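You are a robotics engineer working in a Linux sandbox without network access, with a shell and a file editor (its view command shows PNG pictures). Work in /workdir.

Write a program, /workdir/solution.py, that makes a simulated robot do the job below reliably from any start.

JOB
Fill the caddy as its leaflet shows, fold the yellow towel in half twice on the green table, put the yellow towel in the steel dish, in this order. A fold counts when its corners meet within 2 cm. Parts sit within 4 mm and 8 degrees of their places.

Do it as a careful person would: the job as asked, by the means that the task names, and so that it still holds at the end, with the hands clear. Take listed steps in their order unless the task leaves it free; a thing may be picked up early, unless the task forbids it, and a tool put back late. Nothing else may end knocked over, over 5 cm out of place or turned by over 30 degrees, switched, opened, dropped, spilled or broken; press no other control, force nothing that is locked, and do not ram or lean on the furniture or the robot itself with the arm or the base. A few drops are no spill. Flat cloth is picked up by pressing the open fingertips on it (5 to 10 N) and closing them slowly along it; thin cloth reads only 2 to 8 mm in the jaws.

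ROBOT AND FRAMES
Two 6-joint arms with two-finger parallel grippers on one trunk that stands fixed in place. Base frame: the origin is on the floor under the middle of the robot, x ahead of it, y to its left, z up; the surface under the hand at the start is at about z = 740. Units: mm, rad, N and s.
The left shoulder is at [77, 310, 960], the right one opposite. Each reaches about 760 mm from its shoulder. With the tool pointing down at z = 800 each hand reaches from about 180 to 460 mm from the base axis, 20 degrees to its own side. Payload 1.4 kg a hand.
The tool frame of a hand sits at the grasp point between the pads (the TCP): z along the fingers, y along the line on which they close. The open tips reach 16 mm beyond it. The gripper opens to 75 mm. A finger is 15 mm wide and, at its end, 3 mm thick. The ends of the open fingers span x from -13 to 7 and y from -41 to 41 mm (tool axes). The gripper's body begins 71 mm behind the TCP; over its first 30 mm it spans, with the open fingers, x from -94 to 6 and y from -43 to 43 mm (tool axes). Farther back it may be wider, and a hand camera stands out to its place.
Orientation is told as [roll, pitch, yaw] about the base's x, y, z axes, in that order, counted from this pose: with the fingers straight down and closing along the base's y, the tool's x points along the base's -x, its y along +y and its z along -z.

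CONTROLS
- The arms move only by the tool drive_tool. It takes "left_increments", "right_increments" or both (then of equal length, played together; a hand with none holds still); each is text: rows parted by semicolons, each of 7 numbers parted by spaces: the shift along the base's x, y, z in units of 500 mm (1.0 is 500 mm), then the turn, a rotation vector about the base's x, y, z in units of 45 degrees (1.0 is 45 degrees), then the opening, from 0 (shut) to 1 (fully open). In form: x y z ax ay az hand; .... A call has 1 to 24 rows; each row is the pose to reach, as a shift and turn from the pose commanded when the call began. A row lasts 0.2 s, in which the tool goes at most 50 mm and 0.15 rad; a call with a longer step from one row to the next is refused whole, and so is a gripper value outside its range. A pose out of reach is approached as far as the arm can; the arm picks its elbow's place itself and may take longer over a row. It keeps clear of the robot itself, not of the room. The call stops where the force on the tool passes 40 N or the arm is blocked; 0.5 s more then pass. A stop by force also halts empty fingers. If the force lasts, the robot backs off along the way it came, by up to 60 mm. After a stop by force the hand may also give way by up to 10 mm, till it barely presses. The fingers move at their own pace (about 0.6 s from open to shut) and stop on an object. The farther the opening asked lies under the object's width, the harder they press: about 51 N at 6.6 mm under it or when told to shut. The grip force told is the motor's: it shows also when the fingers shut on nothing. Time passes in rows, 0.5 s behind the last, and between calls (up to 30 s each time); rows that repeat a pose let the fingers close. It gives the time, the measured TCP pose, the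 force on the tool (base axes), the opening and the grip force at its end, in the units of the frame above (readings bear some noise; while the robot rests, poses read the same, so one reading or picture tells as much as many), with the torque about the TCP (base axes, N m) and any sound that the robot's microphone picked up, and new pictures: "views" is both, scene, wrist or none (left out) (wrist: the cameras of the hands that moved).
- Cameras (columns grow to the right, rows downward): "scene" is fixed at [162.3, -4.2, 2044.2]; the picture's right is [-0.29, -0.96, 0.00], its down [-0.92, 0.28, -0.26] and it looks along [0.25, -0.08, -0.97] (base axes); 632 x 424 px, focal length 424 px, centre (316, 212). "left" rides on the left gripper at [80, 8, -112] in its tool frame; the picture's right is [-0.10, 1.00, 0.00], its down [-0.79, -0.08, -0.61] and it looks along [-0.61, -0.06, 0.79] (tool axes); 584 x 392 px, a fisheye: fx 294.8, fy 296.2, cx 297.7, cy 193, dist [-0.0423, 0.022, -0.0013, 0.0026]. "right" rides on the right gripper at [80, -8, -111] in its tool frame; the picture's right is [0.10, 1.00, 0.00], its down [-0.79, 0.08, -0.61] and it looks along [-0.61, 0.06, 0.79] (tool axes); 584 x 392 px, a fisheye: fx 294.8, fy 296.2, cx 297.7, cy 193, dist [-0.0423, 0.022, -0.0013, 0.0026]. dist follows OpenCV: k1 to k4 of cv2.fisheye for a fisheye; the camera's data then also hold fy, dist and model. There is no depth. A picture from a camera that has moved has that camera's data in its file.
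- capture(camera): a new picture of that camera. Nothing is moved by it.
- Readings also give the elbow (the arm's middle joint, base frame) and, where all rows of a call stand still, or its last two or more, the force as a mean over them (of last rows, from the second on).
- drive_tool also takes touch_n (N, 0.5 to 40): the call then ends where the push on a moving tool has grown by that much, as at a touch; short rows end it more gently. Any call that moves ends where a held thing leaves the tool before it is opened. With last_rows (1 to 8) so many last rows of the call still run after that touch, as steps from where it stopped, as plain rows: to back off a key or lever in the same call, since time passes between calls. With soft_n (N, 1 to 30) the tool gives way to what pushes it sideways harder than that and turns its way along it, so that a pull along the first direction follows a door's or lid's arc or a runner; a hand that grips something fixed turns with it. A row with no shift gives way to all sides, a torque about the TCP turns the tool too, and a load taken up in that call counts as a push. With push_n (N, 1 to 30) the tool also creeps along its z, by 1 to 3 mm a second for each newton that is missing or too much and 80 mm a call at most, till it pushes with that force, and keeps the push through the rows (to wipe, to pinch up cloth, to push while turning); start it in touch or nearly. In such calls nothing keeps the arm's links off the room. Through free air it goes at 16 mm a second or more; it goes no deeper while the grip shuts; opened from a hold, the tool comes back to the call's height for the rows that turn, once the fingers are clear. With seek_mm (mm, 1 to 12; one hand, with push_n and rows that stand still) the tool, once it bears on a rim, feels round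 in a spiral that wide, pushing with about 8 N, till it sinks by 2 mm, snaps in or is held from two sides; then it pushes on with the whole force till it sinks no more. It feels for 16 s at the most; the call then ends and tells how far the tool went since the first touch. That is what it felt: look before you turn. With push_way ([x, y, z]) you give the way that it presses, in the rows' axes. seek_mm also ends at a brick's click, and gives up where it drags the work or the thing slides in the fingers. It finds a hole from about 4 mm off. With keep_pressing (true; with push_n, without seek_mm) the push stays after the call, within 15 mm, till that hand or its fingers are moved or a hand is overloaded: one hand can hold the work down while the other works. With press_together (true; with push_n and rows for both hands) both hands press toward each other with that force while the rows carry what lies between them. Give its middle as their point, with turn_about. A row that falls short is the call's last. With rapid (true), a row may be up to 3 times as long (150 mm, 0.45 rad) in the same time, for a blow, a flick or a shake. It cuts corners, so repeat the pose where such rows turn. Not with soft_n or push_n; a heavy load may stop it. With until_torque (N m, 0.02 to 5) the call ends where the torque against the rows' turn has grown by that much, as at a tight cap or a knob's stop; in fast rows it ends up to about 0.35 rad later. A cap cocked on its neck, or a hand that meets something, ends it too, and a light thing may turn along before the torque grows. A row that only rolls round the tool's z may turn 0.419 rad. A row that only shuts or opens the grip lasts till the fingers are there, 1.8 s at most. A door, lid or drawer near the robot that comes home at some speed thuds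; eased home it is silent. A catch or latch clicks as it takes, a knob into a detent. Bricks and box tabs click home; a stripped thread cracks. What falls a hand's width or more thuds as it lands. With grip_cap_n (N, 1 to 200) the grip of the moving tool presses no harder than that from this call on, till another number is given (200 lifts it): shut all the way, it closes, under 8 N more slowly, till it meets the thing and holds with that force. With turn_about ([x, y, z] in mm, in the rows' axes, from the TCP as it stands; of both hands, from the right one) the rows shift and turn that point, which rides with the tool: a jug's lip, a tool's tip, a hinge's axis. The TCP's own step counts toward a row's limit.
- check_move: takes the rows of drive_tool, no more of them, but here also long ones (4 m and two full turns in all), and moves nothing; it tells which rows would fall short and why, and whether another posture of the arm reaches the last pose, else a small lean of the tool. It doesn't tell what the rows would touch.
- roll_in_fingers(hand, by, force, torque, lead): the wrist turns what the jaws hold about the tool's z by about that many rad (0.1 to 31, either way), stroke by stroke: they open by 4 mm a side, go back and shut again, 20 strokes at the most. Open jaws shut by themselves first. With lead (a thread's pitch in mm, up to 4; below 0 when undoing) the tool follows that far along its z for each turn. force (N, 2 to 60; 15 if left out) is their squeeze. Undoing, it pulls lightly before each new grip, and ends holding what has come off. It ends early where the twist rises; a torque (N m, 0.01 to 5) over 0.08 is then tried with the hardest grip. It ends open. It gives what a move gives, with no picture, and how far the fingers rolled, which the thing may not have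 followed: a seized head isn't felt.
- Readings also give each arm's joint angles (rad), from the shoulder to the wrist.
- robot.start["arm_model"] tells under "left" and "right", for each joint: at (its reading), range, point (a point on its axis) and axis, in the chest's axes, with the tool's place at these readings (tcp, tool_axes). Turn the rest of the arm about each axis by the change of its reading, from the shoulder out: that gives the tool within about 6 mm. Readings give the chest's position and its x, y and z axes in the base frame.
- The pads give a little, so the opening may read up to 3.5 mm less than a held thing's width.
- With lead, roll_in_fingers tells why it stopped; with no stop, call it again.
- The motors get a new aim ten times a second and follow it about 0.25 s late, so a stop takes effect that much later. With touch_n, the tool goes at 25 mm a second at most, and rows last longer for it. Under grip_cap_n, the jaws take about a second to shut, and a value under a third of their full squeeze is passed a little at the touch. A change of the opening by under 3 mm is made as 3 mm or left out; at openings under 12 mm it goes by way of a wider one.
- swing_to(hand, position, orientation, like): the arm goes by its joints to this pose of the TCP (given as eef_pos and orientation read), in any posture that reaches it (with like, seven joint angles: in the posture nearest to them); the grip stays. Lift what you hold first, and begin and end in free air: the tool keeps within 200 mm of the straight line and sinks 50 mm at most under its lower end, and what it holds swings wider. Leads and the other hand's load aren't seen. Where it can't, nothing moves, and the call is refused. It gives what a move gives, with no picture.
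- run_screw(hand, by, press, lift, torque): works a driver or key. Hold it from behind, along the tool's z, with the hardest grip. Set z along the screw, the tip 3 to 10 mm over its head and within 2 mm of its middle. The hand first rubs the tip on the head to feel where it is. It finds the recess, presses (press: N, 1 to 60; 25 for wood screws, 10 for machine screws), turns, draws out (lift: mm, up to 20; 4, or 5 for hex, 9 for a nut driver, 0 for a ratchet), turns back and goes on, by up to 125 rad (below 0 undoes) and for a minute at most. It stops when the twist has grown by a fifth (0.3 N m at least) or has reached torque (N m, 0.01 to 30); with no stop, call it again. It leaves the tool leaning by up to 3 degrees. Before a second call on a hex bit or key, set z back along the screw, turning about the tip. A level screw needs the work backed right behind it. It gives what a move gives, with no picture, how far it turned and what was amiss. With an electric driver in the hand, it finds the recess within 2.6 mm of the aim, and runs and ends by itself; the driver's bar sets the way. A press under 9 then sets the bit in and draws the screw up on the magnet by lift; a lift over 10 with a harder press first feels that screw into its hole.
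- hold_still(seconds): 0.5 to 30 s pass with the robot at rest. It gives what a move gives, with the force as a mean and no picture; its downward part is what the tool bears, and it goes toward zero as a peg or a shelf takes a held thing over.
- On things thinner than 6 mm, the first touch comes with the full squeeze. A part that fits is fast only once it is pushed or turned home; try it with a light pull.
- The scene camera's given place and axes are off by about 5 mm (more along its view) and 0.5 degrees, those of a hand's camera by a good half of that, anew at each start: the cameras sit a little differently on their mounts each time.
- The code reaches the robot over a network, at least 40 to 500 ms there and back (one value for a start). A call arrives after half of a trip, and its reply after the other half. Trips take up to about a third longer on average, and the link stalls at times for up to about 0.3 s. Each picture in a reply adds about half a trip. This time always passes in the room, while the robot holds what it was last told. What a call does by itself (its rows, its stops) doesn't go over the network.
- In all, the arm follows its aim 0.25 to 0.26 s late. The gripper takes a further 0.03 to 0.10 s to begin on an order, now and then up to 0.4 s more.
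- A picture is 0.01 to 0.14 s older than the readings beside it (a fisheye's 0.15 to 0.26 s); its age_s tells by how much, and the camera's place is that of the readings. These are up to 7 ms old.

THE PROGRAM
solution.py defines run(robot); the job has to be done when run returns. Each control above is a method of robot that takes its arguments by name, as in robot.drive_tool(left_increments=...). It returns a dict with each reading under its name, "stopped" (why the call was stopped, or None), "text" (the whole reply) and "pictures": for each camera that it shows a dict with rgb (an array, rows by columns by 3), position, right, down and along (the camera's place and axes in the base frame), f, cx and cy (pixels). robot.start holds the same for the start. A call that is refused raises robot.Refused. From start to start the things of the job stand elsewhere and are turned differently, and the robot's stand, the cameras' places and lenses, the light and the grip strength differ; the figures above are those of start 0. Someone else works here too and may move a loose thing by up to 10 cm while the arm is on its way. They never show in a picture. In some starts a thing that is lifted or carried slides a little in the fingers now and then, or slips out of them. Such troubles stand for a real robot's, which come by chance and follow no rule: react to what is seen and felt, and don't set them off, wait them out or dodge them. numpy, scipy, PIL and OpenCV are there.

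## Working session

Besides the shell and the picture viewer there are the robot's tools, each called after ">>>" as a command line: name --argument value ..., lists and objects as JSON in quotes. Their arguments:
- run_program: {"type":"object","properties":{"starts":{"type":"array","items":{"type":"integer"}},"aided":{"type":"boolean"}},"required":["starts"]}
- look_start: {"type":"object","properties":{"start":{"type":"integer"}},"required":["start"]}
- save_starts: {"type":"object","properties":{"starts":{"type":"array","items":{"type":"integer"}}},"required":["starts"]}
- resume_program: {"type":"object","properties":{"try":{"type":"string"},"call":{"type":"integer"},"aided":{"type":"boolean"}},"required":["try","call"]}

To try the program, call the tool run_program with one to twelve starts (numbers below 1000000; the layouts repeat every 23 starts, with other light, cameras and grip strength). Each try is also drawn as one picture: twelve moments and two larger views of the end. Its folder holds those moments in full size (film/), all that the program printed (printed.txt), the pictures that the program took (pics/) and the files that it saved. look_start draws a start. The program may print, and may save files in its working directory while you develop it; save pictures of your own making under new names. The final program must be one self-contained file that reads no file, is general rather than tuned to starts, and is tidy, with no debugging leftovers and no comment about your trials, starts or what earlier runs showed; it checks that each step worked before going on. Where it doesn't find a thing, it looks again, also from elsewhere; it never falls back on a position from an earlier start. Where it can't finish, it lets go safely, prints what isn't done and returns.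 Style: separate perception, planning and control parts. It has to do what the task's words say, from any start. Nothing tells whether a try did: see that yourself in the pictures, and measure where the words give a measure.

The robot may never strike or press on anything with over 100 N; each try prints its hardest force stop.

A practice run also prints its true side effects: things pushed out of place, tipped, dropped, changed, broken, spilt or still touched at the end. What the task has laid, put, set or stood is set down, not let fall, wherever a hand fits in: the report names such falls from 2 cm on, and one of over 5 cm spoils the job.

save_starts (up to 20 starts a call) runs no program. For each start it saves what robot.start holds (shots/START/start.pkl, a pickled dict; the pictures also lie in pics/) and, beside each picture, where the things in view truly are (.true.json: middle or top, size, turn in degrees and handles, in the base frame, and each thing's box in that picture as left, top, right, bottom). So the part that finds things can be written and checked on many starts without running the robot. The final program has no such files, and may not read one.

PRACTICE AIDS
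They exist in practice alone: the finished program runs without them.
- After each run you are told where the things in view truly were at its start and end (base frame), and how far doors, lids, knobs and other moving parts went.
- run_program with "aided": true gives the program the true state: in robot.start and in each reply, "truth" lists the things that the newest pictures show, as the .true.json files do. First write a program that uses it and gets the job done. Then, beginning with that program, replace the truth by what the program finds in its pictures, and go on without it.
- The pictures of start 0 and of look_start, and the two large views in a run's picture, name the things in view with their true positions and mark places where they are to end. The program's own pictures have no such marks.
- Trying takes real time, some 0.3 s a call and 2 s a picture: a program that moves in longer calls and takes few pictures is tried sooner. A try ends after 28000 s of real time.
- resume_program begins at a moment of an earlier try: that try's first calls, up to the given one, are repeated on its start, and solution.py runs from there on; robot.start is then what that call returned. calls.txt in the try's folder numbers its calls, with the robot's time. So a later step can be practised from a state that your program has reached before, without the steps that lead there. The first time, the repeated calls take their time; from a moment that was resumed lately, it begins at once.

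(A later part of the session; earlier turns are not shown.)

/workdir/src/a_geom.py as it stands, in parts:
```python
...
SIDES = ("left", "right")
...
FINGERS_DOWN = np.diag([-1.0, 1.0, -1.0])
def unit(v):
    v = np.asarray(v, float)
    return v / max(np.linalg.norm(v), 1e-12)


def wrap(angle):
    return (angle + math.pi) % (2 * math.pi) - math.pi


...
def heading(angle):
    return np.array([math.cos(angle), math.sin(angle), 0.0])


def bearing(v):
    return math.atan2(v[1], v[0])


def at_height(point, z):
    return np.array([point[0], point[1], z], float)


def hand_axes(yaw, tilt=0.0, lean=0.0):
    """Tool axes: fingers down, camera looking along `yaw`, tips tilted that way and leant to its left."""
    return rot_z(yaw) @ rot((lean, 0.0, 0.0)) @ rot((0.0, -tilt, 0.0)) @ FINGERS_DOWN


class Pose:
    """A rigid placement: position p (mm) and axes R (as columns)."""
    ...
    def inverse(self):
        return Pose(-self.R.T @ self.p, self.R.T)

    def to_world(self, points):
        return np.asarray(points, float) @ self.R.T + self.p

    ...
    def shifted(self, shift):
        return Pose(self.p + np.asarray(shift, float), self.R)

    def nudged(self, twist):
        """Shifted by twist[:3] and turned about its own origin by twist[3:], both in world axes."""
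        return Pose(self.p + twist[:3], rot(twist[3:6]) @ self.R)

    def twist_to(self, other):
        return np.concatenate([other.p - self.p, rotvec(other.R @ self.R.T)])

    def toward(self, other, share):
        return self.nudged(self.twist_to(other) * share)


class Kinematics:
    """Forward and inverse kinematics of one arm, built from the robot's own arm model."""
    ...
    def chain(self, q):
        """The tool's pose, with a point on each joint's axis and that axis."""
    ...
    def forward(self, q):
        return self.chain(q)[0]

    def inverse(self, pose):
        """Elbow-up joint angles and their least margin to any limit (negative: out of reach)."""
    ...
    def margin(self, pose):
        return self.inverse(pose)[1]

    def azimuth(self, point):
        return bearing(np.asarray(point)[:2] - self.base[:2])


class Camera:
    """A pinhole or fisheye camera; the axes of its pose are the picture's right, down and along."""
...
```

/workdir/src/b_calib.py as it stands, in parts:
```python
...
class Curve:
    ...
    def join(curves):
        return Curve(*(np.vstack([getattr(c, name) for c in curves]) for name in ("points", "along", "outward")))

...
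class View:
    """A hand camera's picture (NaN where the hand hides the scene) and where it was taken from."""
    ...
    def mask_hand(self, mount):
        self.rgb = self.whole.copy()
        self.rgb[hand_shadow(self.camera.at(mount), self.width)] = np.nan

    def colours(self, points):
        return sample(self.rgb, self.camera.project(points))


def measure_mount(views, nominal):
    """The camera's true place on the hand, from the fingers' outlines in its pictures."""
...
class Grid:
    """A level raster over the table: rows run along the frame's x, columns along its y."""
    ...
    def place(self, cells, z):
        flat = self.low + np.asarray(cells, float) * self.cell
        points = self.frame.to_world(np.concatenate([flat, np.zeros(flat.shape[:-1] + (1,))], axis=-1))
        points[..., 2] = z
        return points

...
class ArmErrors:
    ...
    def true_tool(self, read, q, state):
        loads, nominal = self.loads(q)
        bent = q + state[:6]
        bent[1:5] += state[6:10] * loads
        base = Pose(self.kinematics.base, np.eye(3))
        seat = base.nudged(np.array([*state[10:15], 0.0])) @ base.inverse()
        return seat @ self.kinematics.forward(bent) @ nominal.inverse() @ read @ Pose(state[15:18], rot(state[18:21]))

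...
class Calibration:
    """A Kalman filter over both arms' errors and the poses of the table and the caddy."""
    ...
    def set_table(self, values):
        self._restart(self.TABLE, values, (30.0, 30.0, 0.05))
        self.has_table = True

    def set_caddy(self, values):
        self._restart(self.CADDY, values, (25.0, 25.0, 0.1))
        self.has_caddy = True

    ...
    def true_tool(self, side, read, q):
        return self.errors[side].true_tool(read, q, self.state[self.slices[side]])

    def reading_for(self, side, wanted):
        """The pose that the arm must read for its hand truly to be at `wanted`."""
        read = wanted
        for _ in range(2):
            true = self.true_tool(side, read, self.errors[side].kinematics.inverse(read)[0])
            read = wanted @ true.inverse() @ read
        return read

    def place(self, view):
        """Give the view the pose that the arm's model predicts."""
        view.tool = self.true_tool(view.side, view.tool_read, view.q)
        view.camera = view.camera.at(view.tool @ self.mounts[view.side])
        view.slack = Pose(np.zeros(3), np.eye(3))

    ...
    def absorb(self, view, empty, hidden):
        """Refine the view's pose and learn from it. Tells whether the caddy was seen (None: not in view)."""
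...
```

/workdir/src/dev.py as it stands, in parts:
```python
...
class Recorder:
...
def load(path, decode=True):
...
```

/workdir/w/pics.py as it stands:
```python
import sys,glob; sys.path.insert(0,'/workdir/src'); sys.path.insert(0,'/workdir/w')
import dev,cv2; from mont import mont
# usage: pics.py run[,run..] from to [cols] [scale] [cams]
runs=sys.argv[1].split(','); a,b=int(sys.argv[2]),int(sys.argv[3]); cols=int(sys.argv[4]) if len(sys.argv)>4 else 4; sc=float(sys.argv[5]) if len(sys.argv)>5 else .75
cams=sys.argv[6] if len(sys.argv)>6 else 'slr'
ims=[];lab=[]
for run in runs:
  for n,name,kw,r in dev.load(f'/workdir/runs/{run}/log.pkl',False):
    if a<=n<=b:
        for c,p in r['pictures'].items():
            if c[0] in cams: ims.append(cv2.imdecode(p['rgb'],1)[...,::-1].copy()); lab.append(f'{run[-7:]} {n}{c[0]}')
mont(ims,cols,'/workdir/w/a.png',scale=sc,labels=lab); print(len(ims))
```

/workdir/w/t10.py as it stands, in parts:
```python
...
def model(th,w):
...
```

```bash
cd /workdir; cat > src/f_rig.py <<'E'
from b_calib import *  # build: drop

# ======================================================================================
# Control: the arms, moved in true poses
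# ======================================================================================
FULL_OPENING = 75.0
MOST_ROWS = 24
JOINT_STIFFNESS = 1000.0 * np.array([80.0, 80.0, 80.0, 10.0, 10.0, 10.0])


class Arm:
    """One arm's latest readings and the pose that it was last told to take."""

    def __init__(self, side, start):
        self.side = side
        self.kinematics = Kinematics(start["arm_model"][side], np.array(start["chest position"], float))
        self.take(start)
        self.aim, self.opening = self.read, FULL_OPENING
        self.nominal_mount = self.read.inverse() @ Camera(start["pictures"][side]).pose

    def take(self, reply):
        def reading(name):
            return np.array(reply[f"{self.side}_{name}"], float)

        turn = Rotation.from_euler("xyz", reading("orientation")).as_matrix()
        self.read = Pose(reading("eef_pos"), turn @ FINGERS_DOWN)
        self.q = reading("joint angles")[list(Kinematics.MOVING)]
        self.force = reading("mean force" if f"{self.side}_mean force" in reply else "wrist_force")
        self.width = float(reading("grip_width"))

    def give(self, pose, force, point):
        """How far the command must lie beyond `pose` for the hand to exert `force` at `point`."""
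        q = self.kinematics.inverse(pose)[0]
        tool, points, axes = self.kinematics.chain(q)
        torques = np.cross(axes, point - points) @ force
        return tool.twist_to(self.kinematics.forward(q + torques / JOINT_STIFFNESS))


def straight(start, end, step, turn):
    """Poses along a straight line, at most `step` mm and `turn` rad apart."""
    twist = start.twist_to(end)
    count = max(1, math.ceil(max(np.linalg.norm(twist[:3]) / step, np.linalg.norm(twist[3:]) / turn) - 1e-6))
    return [start.nudged(twist * (k + 1) / count) for k in range(count)]


def jointwise(kinematics, start, end, count):
    """Poses on the way that the joints take from one pose to another, with the height kept even."""
    first, last = kinematics.inverse(start)[0], kinematics.inverse(end)[0]
    poses = []
    for share in np.arange(1, count) / count:
        pose = kinematics.forward(first + share * (last - first))
        level = Pose(at_height(pose.p, start.p[2] + share * (end.p[2] - start.p[2])), pose.R)
        poses.append(level if kinematics.margin(level) > 0.02 else pose)
    return poses + [end]


class Rig:
    """Drives the robot: turns true poses into rows, follows the commands and takes pictures."""

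    def __init__(self, robot):
        self.robot = robot
        self.arms = {side: Arm(side, robot.start) for side in SIDES}
        self.kinematics = {side: arm.kinematics for side, arm in self.arms.items()}
        self.calibration = Calibration(self.kinematics)
        self.reply = robot.start
        for side, arm in self.arms.items():
            view = View(side, robot.start["pictures"][side], arm.read, arm.q, arm.width)
            self.calibration.mounts[side] = measure_mount([view], arm.nominal_mount)

    def hand(self, side):
        """Where the hand truly is."""
        return self.calibration.true_tool(side, self.arms[side].read, self.arms[side].q)

    def drive(self, paths, openings=None, **options):
        """Play commanded poses (and openings in mm) row by row; tells whether all rows ran."""
        openings = openings or {}
        count = max(len(rows) for rows in (*paths.values(), *openings.values()))
        for first in range(0, count, MOST_ROWS):
            arguments = {}
            for side in {*paths, *openings}:
                arm = self.arms[side]
                path, widths = paths.get(side, [arm.aim]), openings.get(side, [arm.opening])
                rows = []
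                for k in range(first, min(count, first + MOST_ROWS)):
                    pose, width = path[min(k, len(path) - 1)], widths[min(k, len(widths) - 1)]
                    twist = arm.aim.twist_to(pose)
                    numbers = [*twist[:3] / 500, *twist[3:] / (math.pi / 4), np.clip(width / FULL_OPENING, 0, 1)]
                    rows.append(" ".join(f"{number:.5f}" for number in numbers))
                arguments[f"{side}_increments"] = "; ".join(rows)
                arm.aim, arm.opening = pose, width
            self.take(self.robot.drive_tool(views="none", **arguments, **options))
            cut_short = self.reply["stopped"] is not None or "out of reach" in self.reply["text"]
            if cut_short or "push_n" in options:
                for side in paths:
                    self.arms[side].aim = self.arms[side].read
            if cut_short:
                return False
        return True

    def take(self, reply):
        self.reply = reply
        for arm in self.arms.values():
            arm.take(reply)

    def follow(self, ways, step=45.0, turn=0.13, rest=1, openings=None, **options):
        """Move the hands through true poses on straight lines; all hands pass their n-th pose together."""
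        paths = {side: [] for side in ways}
        for k in range(max(len(way) for way in ways.values())):
            legs = {}
            for side, way in ways.items():
                start = paths[side][-1] if paths[side] else self.arms[side].aim
                legs[side] = (start, self.calibration.reading_for(side, way[min(k, len(way) - 1)]))
            count = max(len(straight(start, end, step, turn)) for start, end in legs.values())
            for side, (start, end) in legs.items():
                paths[side] += [start.toward(end, (n + 1) / count) for n in range(count)]
        return self.drive({side: path + path[-1:] * rest for side, path in paths.items()}, openings, **options)

    def move(self, side, *way, opening=None, **options):
        return self.follow({side: way}, openings=None if opening is None else {side: [opening]}, **options)

    def sweep(self, side, start, end):
        """True poses on the arm's natural way between two poses."""
        kinematics = self.kinematics[side]
        for count in range(len(straight(start, end, 44.0, 0.125)), 80):
            poses = jointwise(kinematics, start, end, count)
            if all(len(straight(a, b, 44.0, 0.125)) == 1 for a, b in zip([start] + poses, poses)):
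                break
        return poses

    def resync(self, *sides):
        """In free air: take the command to be where the arm has come to rest."""
        for side in sides:
            self.arms[side].aim = self.arms[side].read

    def nudge(self, twists, step=20.0, rest=1, **options):
        """Shift the commands by these twists, whatever they were."""
        paths = {side: straight(self.arms[side].aim, self.arms[side].aim.nudged(twist), step, 0.1)
                 for side, twist in twists.items()}
        return self.drive({side: path + path[-1:] * rest for side, path in paths.items()}, **options)

    def settle(self, goals, tolerance=0.6, rounds=3):
        """Correct the commands until the hands rest at these true poses."""
        for _ in range(rounds):
            misses = {side: self.hand(side).twist_to(goal) for side, goal in goals.items()}
            misses = {side: miss for side, miss in misses.items()
                      if max(np.linalg.norm(miss[:3]), 60 * np.linalg.norm(miss[3:])) > tolerance}
            if not misses or not self.nudge(misses):
                break

    def grip(self, openings, rows=4, **options):
        """Bring the fingers to these openings (mm) evenly over so many rows."""
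        ramps = {side: list(np.linspace(self.arms[side].opening, width, rows + 1)[1:])
                 for side, width in openings.items()}
        return self.drive({}, ramps, **options)

    def picture(self, side):
        """A new view from the resting hand, placed by the arm's model."""
        arm = self.arms[side]
        picture = self.robot.capture(camera=side)["pictures"][side]
        read = Camera(picture).pose @ arm.nominal_mount.inverse()
        view = View(side, picture, read, arm.kinematics.inverse(read)[0], arm.width)
        view.mask_hand(self.calibration.mounts[side])
        self.calibration.place(view)
        return view
E
python3 - <<'E'
import sys; sys.path.insert(0,'/workdir/w')
from off import *
L=dev.load('/workdir/runs/006_start7/log.pkl',False); st=L[0][3]
k=Kinematics(st['arm_model']['left'],np.array(st['chest position']))
for n,name,kw,r in L[:12]:
    t=tool(r,'left'); q=np.array(r['left_joint angles'])[list(Kinematics.MOVING)]
    print(n,(k.inverse(t)[0]-q)*57.3)
print(L[2][3].keys()); print(L[2][3]['text'])
E
```

```text
0 [ 0.03 -0.03  0.11 -0.06 -0.03  0.03]
1 [ 0.06 -0.02 -0.17  0.08  0.   -0.05]
2 [ 0.06  0.05 -0.27  0.17  0.    0.06]
3 [ 0.06  0.05 -0.16  0.17  0.    0.06]
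4 [ 0.09 -0.04 -0.05  0.04  0.04  0.09]
5 [ 0.08 -0.03 -0.09  0.07  0.04  0.08]
6 [ 0.08 -0.03 -0.09  0.07  0.04  0.08]
7 [ 0.01  0.   -0.05  0.03 -0.05 -0.  ]
8 [-0.02 -0.03 -0.05 -0.1  -0.01 -0.02]
9 [ 0.11  0.03 -0.05  0.06  0.08 -0.02]
10 [ 0.07  0.08 -0.12  0.14  0.03  0.04]
11 [-0.03  0.05 -0.11 -0.01  0.05  0.03]
dict_keys(['stopped', 'text', 't', 'left_eef_pos', 'left_orientation', 'left_wrist_force', 'left_mean force', 'left_ft_torque', 'left_grip_width', 'left_finger_force', 'left_joint angles', 'left_elbow', 'right_eef_pos', 'right_orientation', 'right_wrist_force', 'right_mean force', 'right_ft_torque', 'right_grip_width', 'right_finger_force', 'right_joint angles', 'right_elbow', "right joints allow a turn about the tool's z of", 'chest position', 'chest axes', 'truth', 'pictures'])
t: 3.8
left_eef_pos: [340.5, 133.7, 937.3]
left_orientation: [-0.005, 0.0, -0.176]
left_wrist_force: [-1.0, 0.9, -0.4]
left_mean force: [-1.15, 1.1, -0.42]
left_ft_torque: [-0.02, -0.02, -0.03]
left_grip_width: 75.0
left_finger_force: 0.0
left_joint angles: [0.49, 0.374, 0.0, 1.552, 1.215, 1.566, 0.314]
left_elbow: [162.0, 245.0, 1206.1]
right_eef_pos: [539.4, -411.8, 872.1]
right_orientation: [-0.005, -0.096, -0.002]
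right_wrist_force: [-0.9, 0.1, 0.2]
right_mean force: [-0.59, 0.37, 0.25]
right_ft_torque: [-0.04, -0.03, -0.03]
right_grip_width: 56.0
right_finger_force: 0.0
right_joint angles: [-0.215, 1.251, 0.0, 0.267, 1.527, 1.557, -0.211]
right_elbow: [324.0, -357.9, 1043.0]
right joints allow a turn about the tool's z of: [2.269, -1.745]
chest position: [-0.1, 0.0, 959.9]
chest axes: [[1.0, 0.0, 0.0], [0.0, 1.0, 0.0], [0.0, 0.0, 1.0]]
```

```bash
cd /workdir; cat > src/x0.py <<'E'
"""dev-only: aided experiment helpers"""
from f_rig import *
import dev
np.set_printoptions(precision=1,suppress=True,linewidth=170)
def nohide(a,b): return np.zeros(len(b),bool)
def log(*a):
    with open('dbg.txt','a') as f: print(*a,file=f)
def is_towel(rgb):
    r,g,b=rgb[...,0],rgb[...,1],rgb[...,2]
    return (g>1.7*b)&(g>0.74*r)&(g<1.02*r)&(r>30)
class X:
    def __init__(s,robot):
        s.robot=dev.Recorder(robot); s.rig=Rig(s.robot); s.cal=s.rig.calibration; s.T=s.robot.truth; s.K=s.rig.kinematics
    def look(s,side):
        v=s.rig.picture(side); s.cal.absorb(v,CADDY_HOLES,nohide); return v
    def tow(s,tag=''):
        t=s.T['yellow towel']; c=np.array(t['own_corners']); log(s.robot.n,tag,'corners',c.astype(int).tolist(),'open',t['lies_open'],'top',t['top_z'],'' if t['call']==s.robot.n else 'OLD'); return c
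    def reach(s,side,p,yaw=None,tilt=0.0,margin=0.06):
        az=s.K[side].azimuth(p); yaw=az if yaw is None else yaw
        for t in np.arange(tilt,1.4,0.05):
            for k in np.linspace(1,0,11):
                y=az+wrap(yaw-az)*k
                if abs(math.sin(y-az))*math.sin(t)>0.25 or (t>0.1 and abs(y-az)>1.2): continue
                P=Pose(p,hand_axes(y,t))
                if s.K[side].margin(P)>margin: return P
    def travel(s,goals,**o):
        return s.rig.follow({k:s.rig.sweep(k,s.rig.hand(k),g) for k,g in goals.items()},step=49,turn=.145,**o)
    def campose(s,side,target,height,back=40,yaw=None):
        """hand pose with camera `back` mm before target, `height` over the table"""
        for b in (back,back+40,back+80,back+120):
          for dy in (0,.3,-.3,.6,-.6):
            y=(s.K[side].azimuth(target) if yaw is None else yaw)+dy
            cam=at_height(target-heading(y)*b,740+height); t0=math.atan2(b,height)-0.3
            for t in (t0,t0+.1,t0+.2):
                R=hand_axes(y,t); P=Pose(cam-R@s.cal.mounts[side].p,R)
                if s.K[side].margin(P)>0.05 and cam[0]>190: return P
    def calibrate(s):
        cad=s.T['wooden caddy']; c=np.array(cad['centre']); s.cal.set_caddy([c[0],c[1],math.radians(cad['yaw'])])
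        s.cal.set_table([*s.T['green table']['top'][:2],0])
        for side in SIDES: s.look(side)
        for side in SIDES:
            home=s.rig.hand(side)
            for h,b,dy in ((300,60,0),(230,100,.5 if side=='right' else -.5)):
                P=s.campose(side,c,h,b,s.K[side].azimuth(c)+dy)
                if P is not None: s.travel({side:P}); s.look(side)
            s.travel({side:s.park(side)})
    def park(s,side):
        k=1 if side=='left' else -1
        return Pose((300,k*400,950),hand_axes(k*0.3,0.1))
    def mask(s,v,centre,half=300,z=744.):
        g=Grid(centre[:2]-half,centre[:2]+half,1.5); rgb=v.colours(g.points(z)); return g,is_towel(rgb),np.isfinite(rgb[...,0])
    def corner(s,v,c,rad=45):
        g,m,seen=s.mask(v,c,80,max(744,c[2])); P=g.points(c[2]); near=(np.linalg.norm(P-c,axis=-1)<rad)&m
        d=unit(P[near].mean(0)-c); log('corner',c,'inward',math.degrees(bearing(d)),'angle',near.sum()*2.25/(math.pi*rad*rad)*360); return d
    def tip_pose(s,side,point,yaw,tilt=0.0):
        P=s.reach(side,at_height(point,point[2]+50),yaw,tilt); R=P.R
        low=min((R@np.array([x,0,16.]))[2] for x in (-6,6.5))
        p=point-R@np.array([0,0,16.]); p[2]=point[2]-low
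        return Pose(p,R)
    def pinch(s,poses,opening=30,force=8,rows=8,lift=30,shot=True):
        rig=s.rig
        s.travel({k:P.shifted((0,0,70)) for k,P in poses.items()},openings={k:[opening] for k in poses})
        rig.follow({k:[P.shifted((0,0,8))] for k,P in poses.items()},step=25); rig.settle({k:P.shifted((0,0,8)) for k,P in poses.items()},1.0,2)
        up={k:rig.arms[k].aim for k in poses}; f0={k:rig.arms[k].force for k in poses}
        rig.nudge({k:np.array([0,0,-8,0,0,0])+rig.arms[k].give(P,-force*UP,P.to_world((0,0,16))) for k,P in poses.items()},step=10,rest=2)
        for k,P in poses.items(): log(s.robot.n,k,'press dev',P.twist_to(rig.hand(k))*[1,1,1,57,57,57],'f',rig.arms[k].force-f0[k],'tilt',math.degrees(math.acos(-P.R[2,2])))
        if shot:
            for k in poses: rig.picture(k)
        rig.grip({k:0 for k in poses},rows)
        rig.drive({k:straight(rig.arms[k].aim,up[k].shifted((0,0,lift-8)),12,.1)+[up[k].shifted((0,0,lift-8))] for k in poses})
        for k in poses:
            log(s.robot.n,k,'width',rig.arms[k].width)
            if shot: rig.picture(k)
        return {k:rig.arms[k].width>1.0 for k in poses}
    def release(s,sides,opening=30,lift=80):
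        s.rig.grip({k:opening for k in sides},3); s.rig.follow({k:[s.rig.hand(k).shifted((0,0,lift))] for k in sides},step=25)
E
cat > solution.py <<'E'
import sys; sys.path.insert(0,'/workdir/src')
from x0 import *
def run(robot):
    x=X(robot); rig=x.rig; x.calibrate(); T=x.T
    tab=np.array(T['green table']['top'])
    c=x.tow(); mid=np.array(T['yellow towel']['centre'])
    # stiffness on bare table
    P=x.tip_pose('right',at_height(c[2]+[-110,-30,0],740),0.0); x.travel({'right':P.shifted((0,0,60))}); rig.move('right',P.shifted((0,0,5)),step=20); rig.settle({'right':P.shifted((0,0,5))})
    a=rig.arms['right']; up=a.aim; rig.drive({'right':[up]*3}); f0=a.force
    for F in (2,5,8,12,8,2):
        g=a.give(P,-F*UP,P.to_world((0,0,16))); rig.drive({'right':straight(a.aim,up.shifted((0,0,-5)).nudged(g),10,.1)+[up.shifted((0,0,-5)).nudged(g)]*3})
        log('F',F,'give',g*[1,1,1,57,57,57],'dev',P.twist_to(rig.hand('right'))*[1,1,1,57,57,57],'f',a.force-f0)
    rig.move('right',P.shifted((0,0,80)))
    x.travel({'right':x.campose('right',mid,330,70)}); v=x.look('right')
    x.travel({'right':x.campose('right',c[1],200,10)}); v=x.look('right'); c=x.tow()
    d=x.corner(v,c[1])
    P=x.tip_pose('right',at_height(c[1]+32*d,744),bearing(d))
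    ok=x.pinch({'right':P})
    yc=tab[1]-60; xn=max(310,tab[0]-260)
    A=np.array([xn,yc+110,744.])
    Q=x.tip_pose('right',A,bearing(d)-0.6)
    x.travel({'right':Q.shifted((0,0,40))}); rig.move('right',Q.shifted((0,0,3)),step=15); x.release(['right'])
    x.travel({'right':x.campose('right',np.array([xn+100,yc,740]),330,70)}); v=x.look('right'); c=x.tow('moved')
    d1=x.corner(v,c[1]); d2=x.corner(v,c[2])
    x.travel({'right':x.park('right')})
    ok=x.pinch({'left':x.tip_pose('left',at_height(c[1]+32*d1,744),bearing(d1))})
    L=x.reach('left',np.array([xn+40,yc+130,800]),-0.8,0.2); x.travel({'left':L})
    x.travel({'right':x.campose('right',c[2],250,30)}); v=x.look('right'); c=x.tow('left holds'); d2=x.corner(v,c[2])
    ok=x.pinch({'right':x.tip_pose('right',at_height(c[2]+32*d2,744),bearing(d2))})
    def both(xx,z,half,tilt): return {'left':x.reach('left',np.array([xx,yc+half,z]),-0.6,tilt),'right':x.reach('right',np.array([xx,yc-half,z]),0.5,tilt)}
    x.travel(both(xn+100,900,110,.4))
    for half in (115,125,135):
        x.travel(both(xn+200,1100,half,.9),rest=3); log('half',half,rig.arms['left'].force,rig.arms['right'].force,rig.arms['left'].width,rig.arms['right'].width)
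        x.robot.capture(camera='scene'); x.tow('hang')
    rig.picture('left'); rig.picture('right')
    W=[both(xn+260,1060,130,.9),both(xn+180,940,130,.7),both(xn+90,830,130,.4),both(xn,770,130,.2)]
    rig.follow({k:[w[k] for w in W] for k in SIDES},step=25); x.robot.capture(camera='scene'); x.tow('laid')
    x.release(SIDES); x.travel({'left':x.park('left')})
    x.travel({'right':x.campose('right',np.array([xn+140,yc,740]),380,90)}); v=x.look('right'); c=x.tow('end')
    x.travel({'right':x.park('right')}); x.robot.capture(camera='scene')
E
```

```text
(no output)
```

>>> run_program --starts '[2,10,18]' --aided true

```text
start 2: the program ran to its end; ended at 127 s after 79 calls; force stops 0; side effects: none; picture: runs/007_start2/film.png
truly, at the start (base frame, mm): wooden caddy middle [283.0, 381.0, 752.0], turned -86.0 degrees; lather bowl middle [460.0, 121.0, 761.0], turned 58.0 degrees; lather brush middle [609.0, 392.0, 785.0], turned 142.0 degrees; wax stick middle [381.0, 330.0, 768.0], turned -40.0 degrees; aftershave flask middle [372.0, 179.0, 785.0], turned 4.0 degrees; talc shaker middle [450.0, 227.0, 777.0], turned -47.0 degrees; beard oil middle [610.0, 101.0, 772.0], turned -171.0 degrees; soap cake middle [438.0, 490.0, 753.0], turned 62.0 degrees; bowl lid middle [594.0, 517.0, 753.0], turned -39.0 degrees; yellow towel middle [476.0, -36.0, 758.0], its own corners [[421.0, 38.0, 748.0], [397.0, -118.0, 749.0], [562.0, -187.0, 743.0], [539.0, 10.0, 743.0]], 36% lying open; green table top [560.0, 0.0, 740.0], turned -90.0 degrees; steel dish top [395.0, -385.0, 744.0], turned -90.0 degrees; steel dish middle [395.0, -385.0, 755.0], turned -90.0 degrees
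truly, at the end (base frame, mm): wooden caddy middle [283.0, 381.0, 752.0], turned -86.0 degrees; lather bowl middle [460.0, 121.0, 761.0], turned 58.0 degrees; lather brush middle [609.0, 392.0, 785.0], turned 142.0 degrees; wax stick middle [381.0, 330.0, 768.0], turned -40.0 degrees; aftershave flask middle [372.0, 179.0, 785.0], turned 4.0 degrees; talc shaker middle [450.0, 227.0, 777.0], turned -47.0 degrees; beard oil middle [610.0, 101.0, 772.0], turned -171.0 degrees; soap cake middle [438.0, 490.0, 753.0], turned 62.0 degrees; bowl lid middle [594.0, 517.0, 753.0], turned -39.0 degrees; yellow towel middle [489.0, 48.0, 756.0], its own corners [[499.0, 31.0, 743.0], [366.0, 60.0, 743.0], [382.0, 26.0, 754.0], [568.0, 26.0, 743.0]], 37% lying open; green table top [560.0, 0.0, 740.0], turned -90.0 degrees; steel dish top [395.0, -385.0, 744.0], turned -90.0 degrees; steel dish middle [395.0, -385.0, 755.0], turned -90.0 degrees

start 10: the program ran to its end; ended at 137 s after 83 calls; force stops 0; side effects: none; picture: runs/007_start10/film.png
truly, at the start (base frame, mm): wooden caddy middle [291.0, 224.0, 752.0], turned -85.0 degrees; lather bowl middle [460.0, 87.0, 761.0], turned -161.0 degrees; lather brush middle [404.0, 346.0, 785.0], turned -88.0 degrees; wax stick middle [606.0, 84.0, 768.0], turned -162.0 degrees; aftershave flask middle [470.0, 257.0, 785.0], turned -74.0 degrees; talc shaker middle [584.0, -2.0, 777.0], turned 36.0 degrees; beard oil middle [478.0, 198.0, 772.0], turned -159.0 degrees; soap cake middle [550.0, 84.0, 753.0], turned -155.0 degrees; bowl lid middle [506.0, 389.0, 753.0], turned -138.0 degrees; yellow towel middle [428.0, -141.0, 760.0], its own corners [[433.0, -73.0, 743.0], [346.0, -205.0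, 747.0], [480.0, -294.0, 743.0], [517.0, -92.0, 743.0]], 31% lying open; green table top [560.0, -100.0, 740.0], turned -90.0 degrees; steel dish top [395.0, -485.0, 744.0], turned -90.0 degrees
truly, at the end (base frame, mm): wooden caddy middle [291.0, 224.0, 752.0], turned -85.0 degrees; lather bowl middle [460.0, 87.0, 761.0], turned -161.0 degrees; lather brush middle [404.0, 346.0, 785.0], turned -88.0 degrees; wax stick middle [606.0, 84.0, 768.0], turned -162.0 degrees; aftershave flask middle [470.0, 257.0, 785.0], turned -74.0 degrees; talc shaker middle [584.0, -2.0, 777.0], turned 36.0 degrees; beard oil middle [478.0, 198.0, 772.0], turned -159.0 degrees; soap cake middle [550.0, 84.0, 753.0], turned -155.0 degrees; bowl lid middle [506.0, 389.0, 753.0], turned -138.0 degrees; yellow towel middle [462.0, -39.0, 756.0], its own corners [[503.0, -60.0, 743.0], [359.0, -1.0, 743.0], [332.0, -121.0, 743.0], [536.0, -59.0, 743.0]], 35% lying open; green table top [560.0, -100.0, 740.0], turned -90.0 degrees; steel dish top [395.0, -485.0, 744.0], turned -90.0 degrees; steel dish middle [395.0, -485.0, 755.0], turned -90.0 degrees

start 18: the program ran to its end; ended at 127 s after 81 calls; force stops 0; side effects: none; picture: runs/007_start18/film.png
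truly, at the start (base frame, mm): wooden caddy middle [363.0, 275.0, 752.0], turned -94.0 degrees; lather bowl middle [385.0, 475.0, 761.0], turned -1.0 degrees; lather brush middle [382.0, 99.0, 785.0], turned -61.0 degrees; wax stick middle [587.0, 254.0, 768.0], turned -68.0 degrees; aftershave flask middle [584.0, 383.0, 785.0], turned -60.0 degrees; talc shaker middle [458.0, 382.0, 777.0], turned -14.0 degrees; beard oil middle [489.0, 189.0, 772.0], turned 61.0 degrees; soap cake middle [456.0, 113.0, 753.0], turned -165.0 degrees; bowl lid middle [554.0, 477.0, 753.0], turned -31.0 degrees; yellow towel middle [507.0, -69.0, 760.0], its own corners [[478.0, 16.0, 743.0], [418.0, -129.0, 748.0], [547.0, -229.0, 743.0], [587.0, -39.0, 743.0]], 33% lying open; green table top [560.0, -50.0, 740.0], turned -90.0 degrees; steel dish top [395.0, -435.0, 744.0], turned -90.0 degrees
truly, at the end (base frame, mm): wooden caddy middle [363.0, 275.0, 752.0], turned -94.0 degrees; lather bowl middle [385.0, 475.0, 761.0], turned -1.0 degrees; lather brush middle [382.0, 99.0, 785.0], turned -61.0 degrees; wax stick middle [587.0, 254.0, 768.0], turned -68.0 degrees; aftershave flask middle [584.0, 383.0, 785.0], turned -60.0 degrees; talc shaker middle [458.0, 382.0, 777.0], turned -14.0 degrees; beard oil middle [489.0, 189.0, 772.0], turned 61.0 degrees; soap cake middle [456.0, 113.0, 753.0], turned -165.0 degrees; bowl lid middle [554.0, 477.0, 753.0], turned -31.0 degrees; yellow towel middle [463.0, -34.0, 758.0], its own corners [[480.0, 27.0, 745.0], [297.0, 1.0, 743.0], [386.0, -161.0, 743.0], [579.0, -40.0, 743.0]], 38% lying open; green table top [560.0, -50.0, 740.0], turned -90.0 degrees; steel dish top [395.0, -435.0, 744.0], turned -90.0 degrees; steel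 dish middle [395.0, -435.0, 755.0], turned -90.0 degrees
```

```bash
cd /workdir; cat runs/007_start10/dbg.txt runs/007_start18/dbg.txt; cat runs/007_start*/printed.txt | head; python3 w/pics.py 007_start10 22 99 5 0.62 slr
```

```text
12  corners [[433, -73, 743], [346, -205, 747], [480, -294, 743], [517, -92, 743]] open 0.31 top 801.0 
F 2 give [-0.8  0.2 -3.   0.   0.1 -0. ] dev [ 1.6 -0.1  3.6 -0.  -0.1 -0. ] f [-0.4 -0.6  5.4]
F 5 give [-2.   0.4 -7.4  0.1  0.3 -0. ] dev [ 1.6 -0.1  3.4  0.  -0.1 -0. ] f [ 0.1 -0.6  6.8]
F 8 give [ -3.4   0.6 -11.8   0.2   0.4  -0. ] dev [ 1.5 -0.   3.2  0.  -0.1 -0. ] f [ 1.  -1.   9.6]
F 12 give [ -5.2   0.9 -17.6   0.2   0.6  -0. ] dev [ 1.7  0.1  3.   0.1  0.2 -0.1] f [ 0.5 -0.8 13.6]
F 8 give [ -3.4   0.6 -11.8   0.2   0.4  -0. ] dev [ 1.7  0.1  3.1  0.2  0.2 -0. ] f [ 0.1 -0.5  9.3]
F 2 give [-0.8  0.2 -3.   0.   0.1 -0. ] dev [ 1.9 -0.1  3.8  0.2  0.2 -0. ] f [ 1.4 -0.3  3.5]
29  corners [[433, -73, 743], [346, -205, 747], [480, -294, 743], [517, -92, 743]] open 0.31 top 801.0 
corner [ 346. -205.  747.] inward 21.201091114813543 angle 106.5701498943331
34 right press dev [ 0.5  0.5  6.9 -0.1  0.2  0.2] f [-1.4 -0.2  9.9] tilt 0.0
37 right width 2.6
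44 moved corners [[443, -41, 743], [296, -25, 743], [349, -201, 743], [512, -98, 743]] open 0.32 top 795.0 
corner [296. -25. 743.] inward -40.36306709148724 angle 161.82874613583917
corner [ 349. -201.  743.] inward 57.78203490908355 angle 95.4929658551372
50 left press dev [ 1.1 -2.1  8.  -0.6 -0.2  0.1] f [-2.7  3.2  9.2] tilt 0.0
53 left width 2.9
57 left holds corners [[445, -41, 743], [318, -5, 745], [330, -173, 743], [512, -100, 743]] open 0.29 top 812.0 
corner [ 330. -173.  743.] inward 42.45515273649972 angle 107.58874153012124
61 right press dev [  8.9 -23.7  72.7  -3.2   6.  -15. ] f [-3.3 -1.1  1.3] tilt 0.0
64 right width 0.0
half 115 [ 1.  -1.  -0.6] [-0.6  0.5 -0.6] 2.9 0.0
68 hang corners [[503, -81, 743], [513, -54, 1005], [475, -65, 999], [550, -56, 743]] open 0.15 top 1122.0 
half 125 [ 1.9 -1.6  0.6] [2.4 0.  1.5] 2.9 0.0
70 hang corners [[501, -69, 743], [513, -43, 1004], [475, -56, 997], [550, -56, 743]] open 0.14 top 1120.0 
half 135 [ 3.6 -3.1  2.3] [-0.5  0.6 -0.8] 2.9 0.0
72 hang corners [[503, -59, 743], [514, -34, 1006], [476, -47, 999], [551, -55, 743]] open 0.14 top 1122.0 
76 laid corners [[503, -60, 743], [354, 0, 743], [334, -119, 743], [536, -59, 743]] open 0.32 top 794.0 
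81 end corners [[503, -60, 743], [359, -1, 743], [332, -121, 743], [536, -59, 743]] open 0.35 top 787.0 
10  corners [[478, 16, 743], [418, -129, 748], [547, -229, 743], [587, -39, 743]] open 0.33 top 812.0 
F 2 give [-1.3 -0.3 -4.3 -0.1  0.2  0. ] dev [ 0.5 -0.6  3.8  0.1  0.1 -0.2] f [ 1.6 -0.3  5.3]
F 5 give [ -3.4  -0.7 -10.7  -0.2   0.6   0. ] dev [ 0.4 -0.4  3.6  0.2  0.2 -0. ] f [-0.8 -0.8  7.1]
F 8 give [ -5.5  -1.1 -17.   -0.3   1.    0. ] dev [ 0.3  0.1  3.3  0.6  0.2 -0. ] f [ 0.8 -0.1  9.9]
F 12 give [ -8.6  -1.7 -25.5  -0.4   1.5   0. ] dev [0.1 0.1 3.  0.5 0.2 0.1] f [ 1.5 -0.2 14.2]
F 8 give [ -5.5  -1.1 -17.   -0.3   1.    0. ] dev [ 0.2  0.   3.1  0.6  0.2 -0. ] f [ 1.2 -0.4  9.6]
F 2 give [-1.3 -0.3 -4.3 -0.1  0.2  0. ] dev [ 0.5  0.2  3.3  0.6  0.2 -0. ] f [ 0.3 -0.3  3.5]
27  corners [[478, 16, 743], [418, -129, 748], [547, -229, 743], [587, -39, 743]] open 0.33 top 812.0 
corner [ 418. -129.  748.] inward 20.975646798197538 angle 69.90085100596042
32 right press dev [ 1.4  0.9 -1.2 -0.1  0.1 -0. ] f [-7.4 -2.4  8.6] tilt 0.0
35 right width 3.3
42 moved corners [[480, 27, 745], [300, -6, 743], [386, -161, 743], [579, -40, 743]] open 0.38 top 796.0 
corner [300.  -6. 743.] inward 3.026396986416351 angle 108.22536130248882
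corner [ 386. -161.  743.] inward 58.39209087479225 angle 84.5431057704148
48 left press dev [-0.2  1.3 -0.2  0.8 -0.2  0. ] f [0.1 0.2 7.8] tilt 0.0
51 left width 0.0
55 left holds corners [[480, 27, 745], [297, 1, 743], [386, -161, 743], [579, -40, 743]] open 0.38 top 796.0 
corner [ 386. -161.  743.] inward 58.634714472741955 angle 78.68620386463304
59 right press dev [ 9.5  1.2 33.1  1.1 -1.7 -0.4] f [0.2 0.5 0.7] tilt 0.0
62 right width 0.0
half 115 [ 1.4 -1.2 -0.1] [1.6 0.4 0.3] 0.0 0.0
66 hang corners [[480, 27, 745], [297, 1, 743], [386, -161, 743], [579, -40, 743]] open 0.38 top 796.0 
half 125 [ 2.7 -2.3  1.9] [ 0.3  0.4 -0.7] 0.0 0.0
68 hang corners [[480, 27, 745], [297, 1, 743], [386, -161, 743], [579, -40, 743]] open 0.38 top 796.0 
half 135 [ 2.8 -2.1  2.2] [2.5 0.1 1.1] 0.0 0.0
70 hang corners [[480, 27, 745], [297, 1, 743], [386, -161, 743], [579, -40, 743]] open 0.38 top 796.0 
74 laid corners [[480, 27, 745], [297, 1, 743], [386, -161, 743], [579, -40, 743]] open 0.38 top 796.0 
79 end corners [[480, 27, 745], [297, 1, 743], [386, -161, 743], [579, -40, 743]] open 0.38 top 796.0 
18
```

View /workdir/w/a.png

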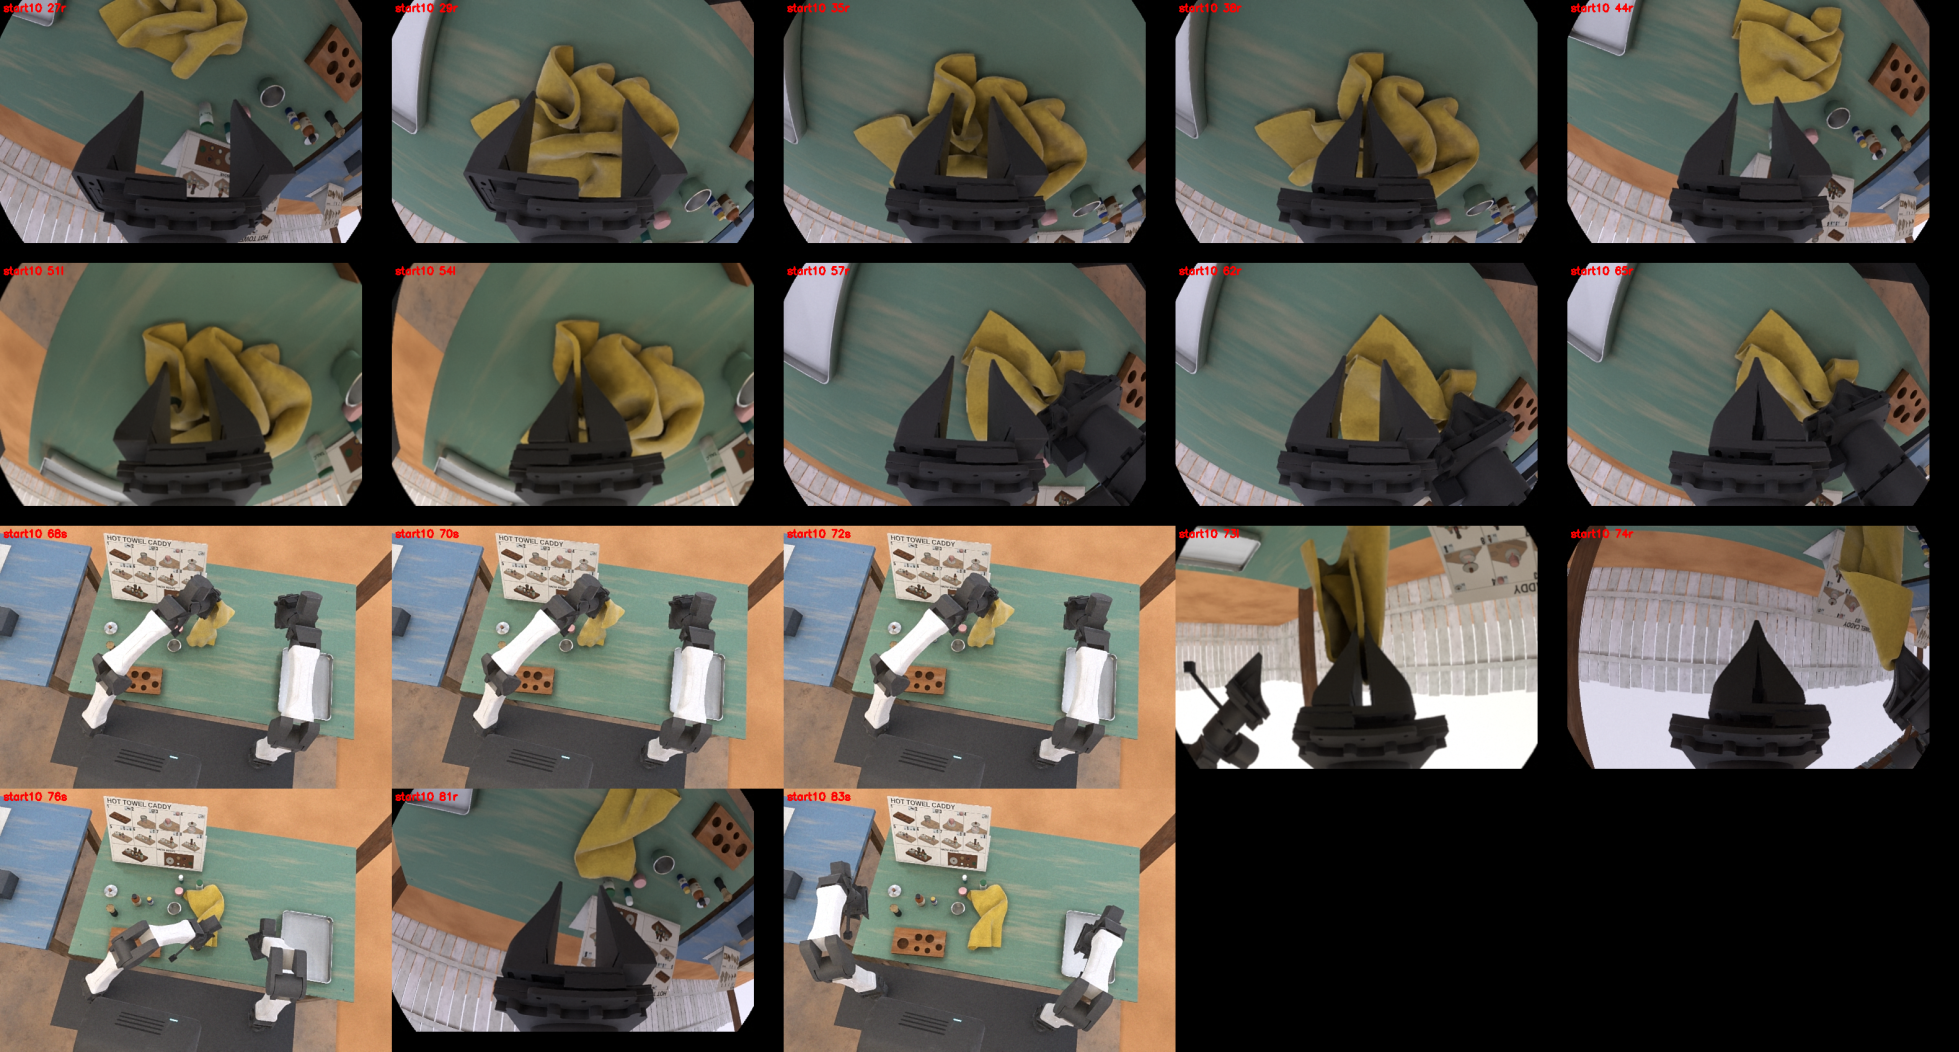

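```bash
cd /workdir; grep -v "^F" runs/007_start2/dbg.txt | head -14; python3 - <<'E'
import sys; sys.path.insert(0,'/workdir/w')
from off import *
for run in ('007_start10','007_start18'):
  for n,name,kw,r in dev.load(f'/workdir/runs/{run}/log.pkl',False):
    for l in r['text'].split('\n'):
        if 'reach' in l or 'stopped' in l: print(run,n,l[:230])
E
python3 w/pics.py 007_start18,007_start2 26 56 5 0.62 lr
```

```text
8  corners [[421, 38, 748], [397, -118, 749], [562, -187, 743], [539, 10, 743]] open 0.36 top 802.0 
25  corners [[421, 38, 748], [397, -118, 749], [562, -187, 743], [539, 10, 743]] open 0.36 top 802.0 
corner [ 397. -118.  749.] inward 27.77909376813103 angle 93.58310653803444
30 right press dev [ 1.8  1.8  6.6  0.3 -0.3  0.2] f [-0.6 -0.1 10.6] tilt 0.0
33 right width 3.0
40 moved corners [[437, 92, 746], [308, 81, 743], [330, -98, 743], [532, 11, 743]] open 0.39 top 789.0 
corner [308.  81. 743.] inward -62.12609653344184 angle 128.21522215483085
corner [330. -98. 743.] inward 41.61261899506831 angle 114.4642350716911
46 left press dev [ 1.1 -1.7  7.7 -0.3 -0.4  0. ] f [-1.8  2.4 11.1] tilt 0.0
49 left width 3.5
53 left holds corners [[439, 93, 746], [306, 76, 744], [327, -53, 743], [531, 10, 743]] open 0.33 top 816.0 
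corner [327. -53. 743.] inward 17.98797628444611 angle 112.04507993669431
57 right press dev [  3.1 -48.7 107.   -3.9   8.1  15.3] f [-0.2  0.3  0.7] tilt 0.0
60 right width 0.0
007_start10 58 right hand out of reach, approached as far as the arm can: row 2 (row 2: the arm would meet the other arm; short by 7.0 mm and 0.07 rad)
007_start10 59 right hand out of reach, approached as far as the arm can: row 1 (row 1: the arm would meet the other arm; short by 21.0 mm and 0.07 rad)
007_start10 60 right hand out of reach, approached as far as the arm can: row 1 (row 1: the arm would meet the other arm; short by 18.0 mm and 0.052 rad)
007_start10 66 left hand out of reach, approached as far as the arm can: row 1 (row 1: the arm would meet the other arm; short by 40.0 mm and 0.087 rad)
007_start18 26 right hand out of reach, approached as far as the arm can: row 4 (row 4: joint 4 at its end (1 is at the shoulder); short by 8.0 mm and 0.017 rad)
007_start18 34 stopped in row 2 (right hand): the held thing left the tool; the commanded pose is now the measured one
007_start18 41 right hand out of reach, approached as far as the arm can: row 6 (row 6: joint 4 at its end (1 is at the shoulder); short by 10.0 mm and 0.035 rad)
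007_start18 57 right hand out of reach, approached as far as the arm can: row 3 (row 3: the arm would meet the other arm; short by 15.0 mm and 0.0 rad)
007_start18 58 right hand out of reach, approached as far as the arm can: row 1 (row 1: the arm would meet the other arm; short by 13.0 mm and 0.017 rad)
007_start18 59 right hand out of reach, approached as far as the arm can: row 1 (row 1: the arm would meet the other arm; short by 9.0 mm and 0.017 rad)
13
```

View /workdir/w/a.png

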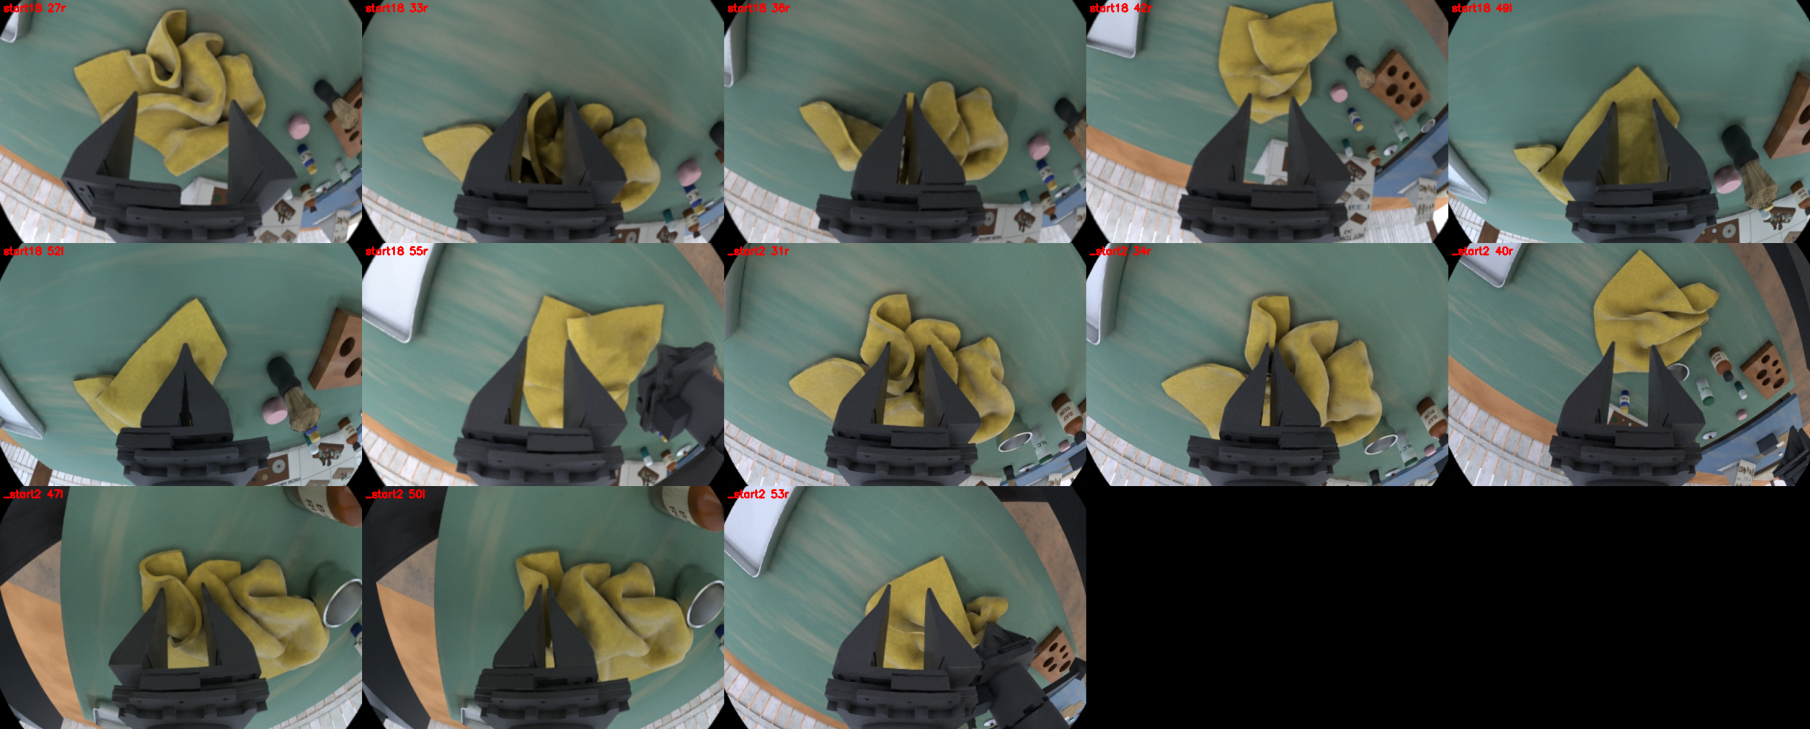

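```bash
cd /workdir; python3 - <<'E'
s=open('src/x0.py').read()
s=s.replace("def calibrate(s):","def calibrate(s,sides=SIDES):").replace("""        for side in SIDES:
            home=""","""        for side in sides:
            home=""").replace("margin(P)>0.05 and","margin(P)>0.11 and").replace("margin=0.06","margin=0.1")
s=s.replace("low=min((R@np.array([x,0,16.]))[2] for x in (-6,6.5))","low=min((R@np.array([x,0,19.]))[2] for x in (-6,6.5))")
s=s.replace("""        rig.grip({k:0 for k in poses},rows)
""","""        if not rig.grip({k:0 for k in poses},rows): log('cut',rig.reply['stopped']); rig.grip({k:0 for k in poses},2)
        for k in poses: log('shut',rig.arms[k].width,'dev',poses[k].twist_to(rig.hand(k))[:3])
""")
s=s.replace("P.shifted((0,0,70)) for k,P","P.shifted((0,0,50)) for k,P")
open('src/x0.py','w').write(s)
E
cat > solution.py <<'E'
import sys; sys.path.insert(0,'/workdir/src')
from x0 import *
def run(robot):
    x=X(robot); rig=x.rig; x.calibrate(['right']); T=x.T
    c=x.tow(); rng=np.random.default_rng(int(abs(c.sum())))
    x.travel({'right':x.campose('right',c[2],190,20)}); v=x.look('right'); c=x.tow(); d=x.corner(v,c[2]); home=c[2].copy()
    for k in range(12):
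        op=rng.choice([22,34,48,62]); extra=rng.choice([6,14]); F=rng.choice([3,6,10]); rows=rng.choice([4,12]); turn=rng.choice([0,0,0.7]); tilt=rng.choice([0,0,0.5])
        inset=(op/2+extra) if turn==0 else op/2*1.4+extra
        yaw=bearing(d)-turn
        pt=at_height(c[2]+inset*d,742)
        P=x.tip_pose('right',pt,yaw,0)
        if tilt and abs(wrap(yaw-x.K['right'].azimuth(pt)))<1.9:
            R=hand_axes(yaw,tilt); low=min((R@np.array([a,0,19.]))[2] for a in (-6,6.5)); p=pt-R@np.array([3,0,16.]); p[2]=742-low
            if x.K['right'].margin(Pose(p,R))>0.1 and x.K['right'].margin(Pose(p+[0,0,50],R))>0.1: P=Pose(p,R)
        ok=x.pinch({'right':P},op,F,rows,lift=25,shot=False)['right']
        log('RES',op,extra,F,rows,round(wrap(bearing(d)-bearing(-P.R[:,0])),1),round(math.acos(min(1,-P.R[2,2])),1),ok,rig.arms['right'].width)
        if ok:
            back=np.clip(home+[-40,0,0]-c[2],-25,25)*[1,1,0]
            rig.move('right',P.shifted(back+[0,0,4]),step=12); rig.grip({'right':op},4)
        rig.move('right',rig.hand('right').shifted((0,0,50)),opening=40)
        v=x.look('right'); c=x.tow(); d=x.corner(v,c[2])
E
```

```text
(no output)
```

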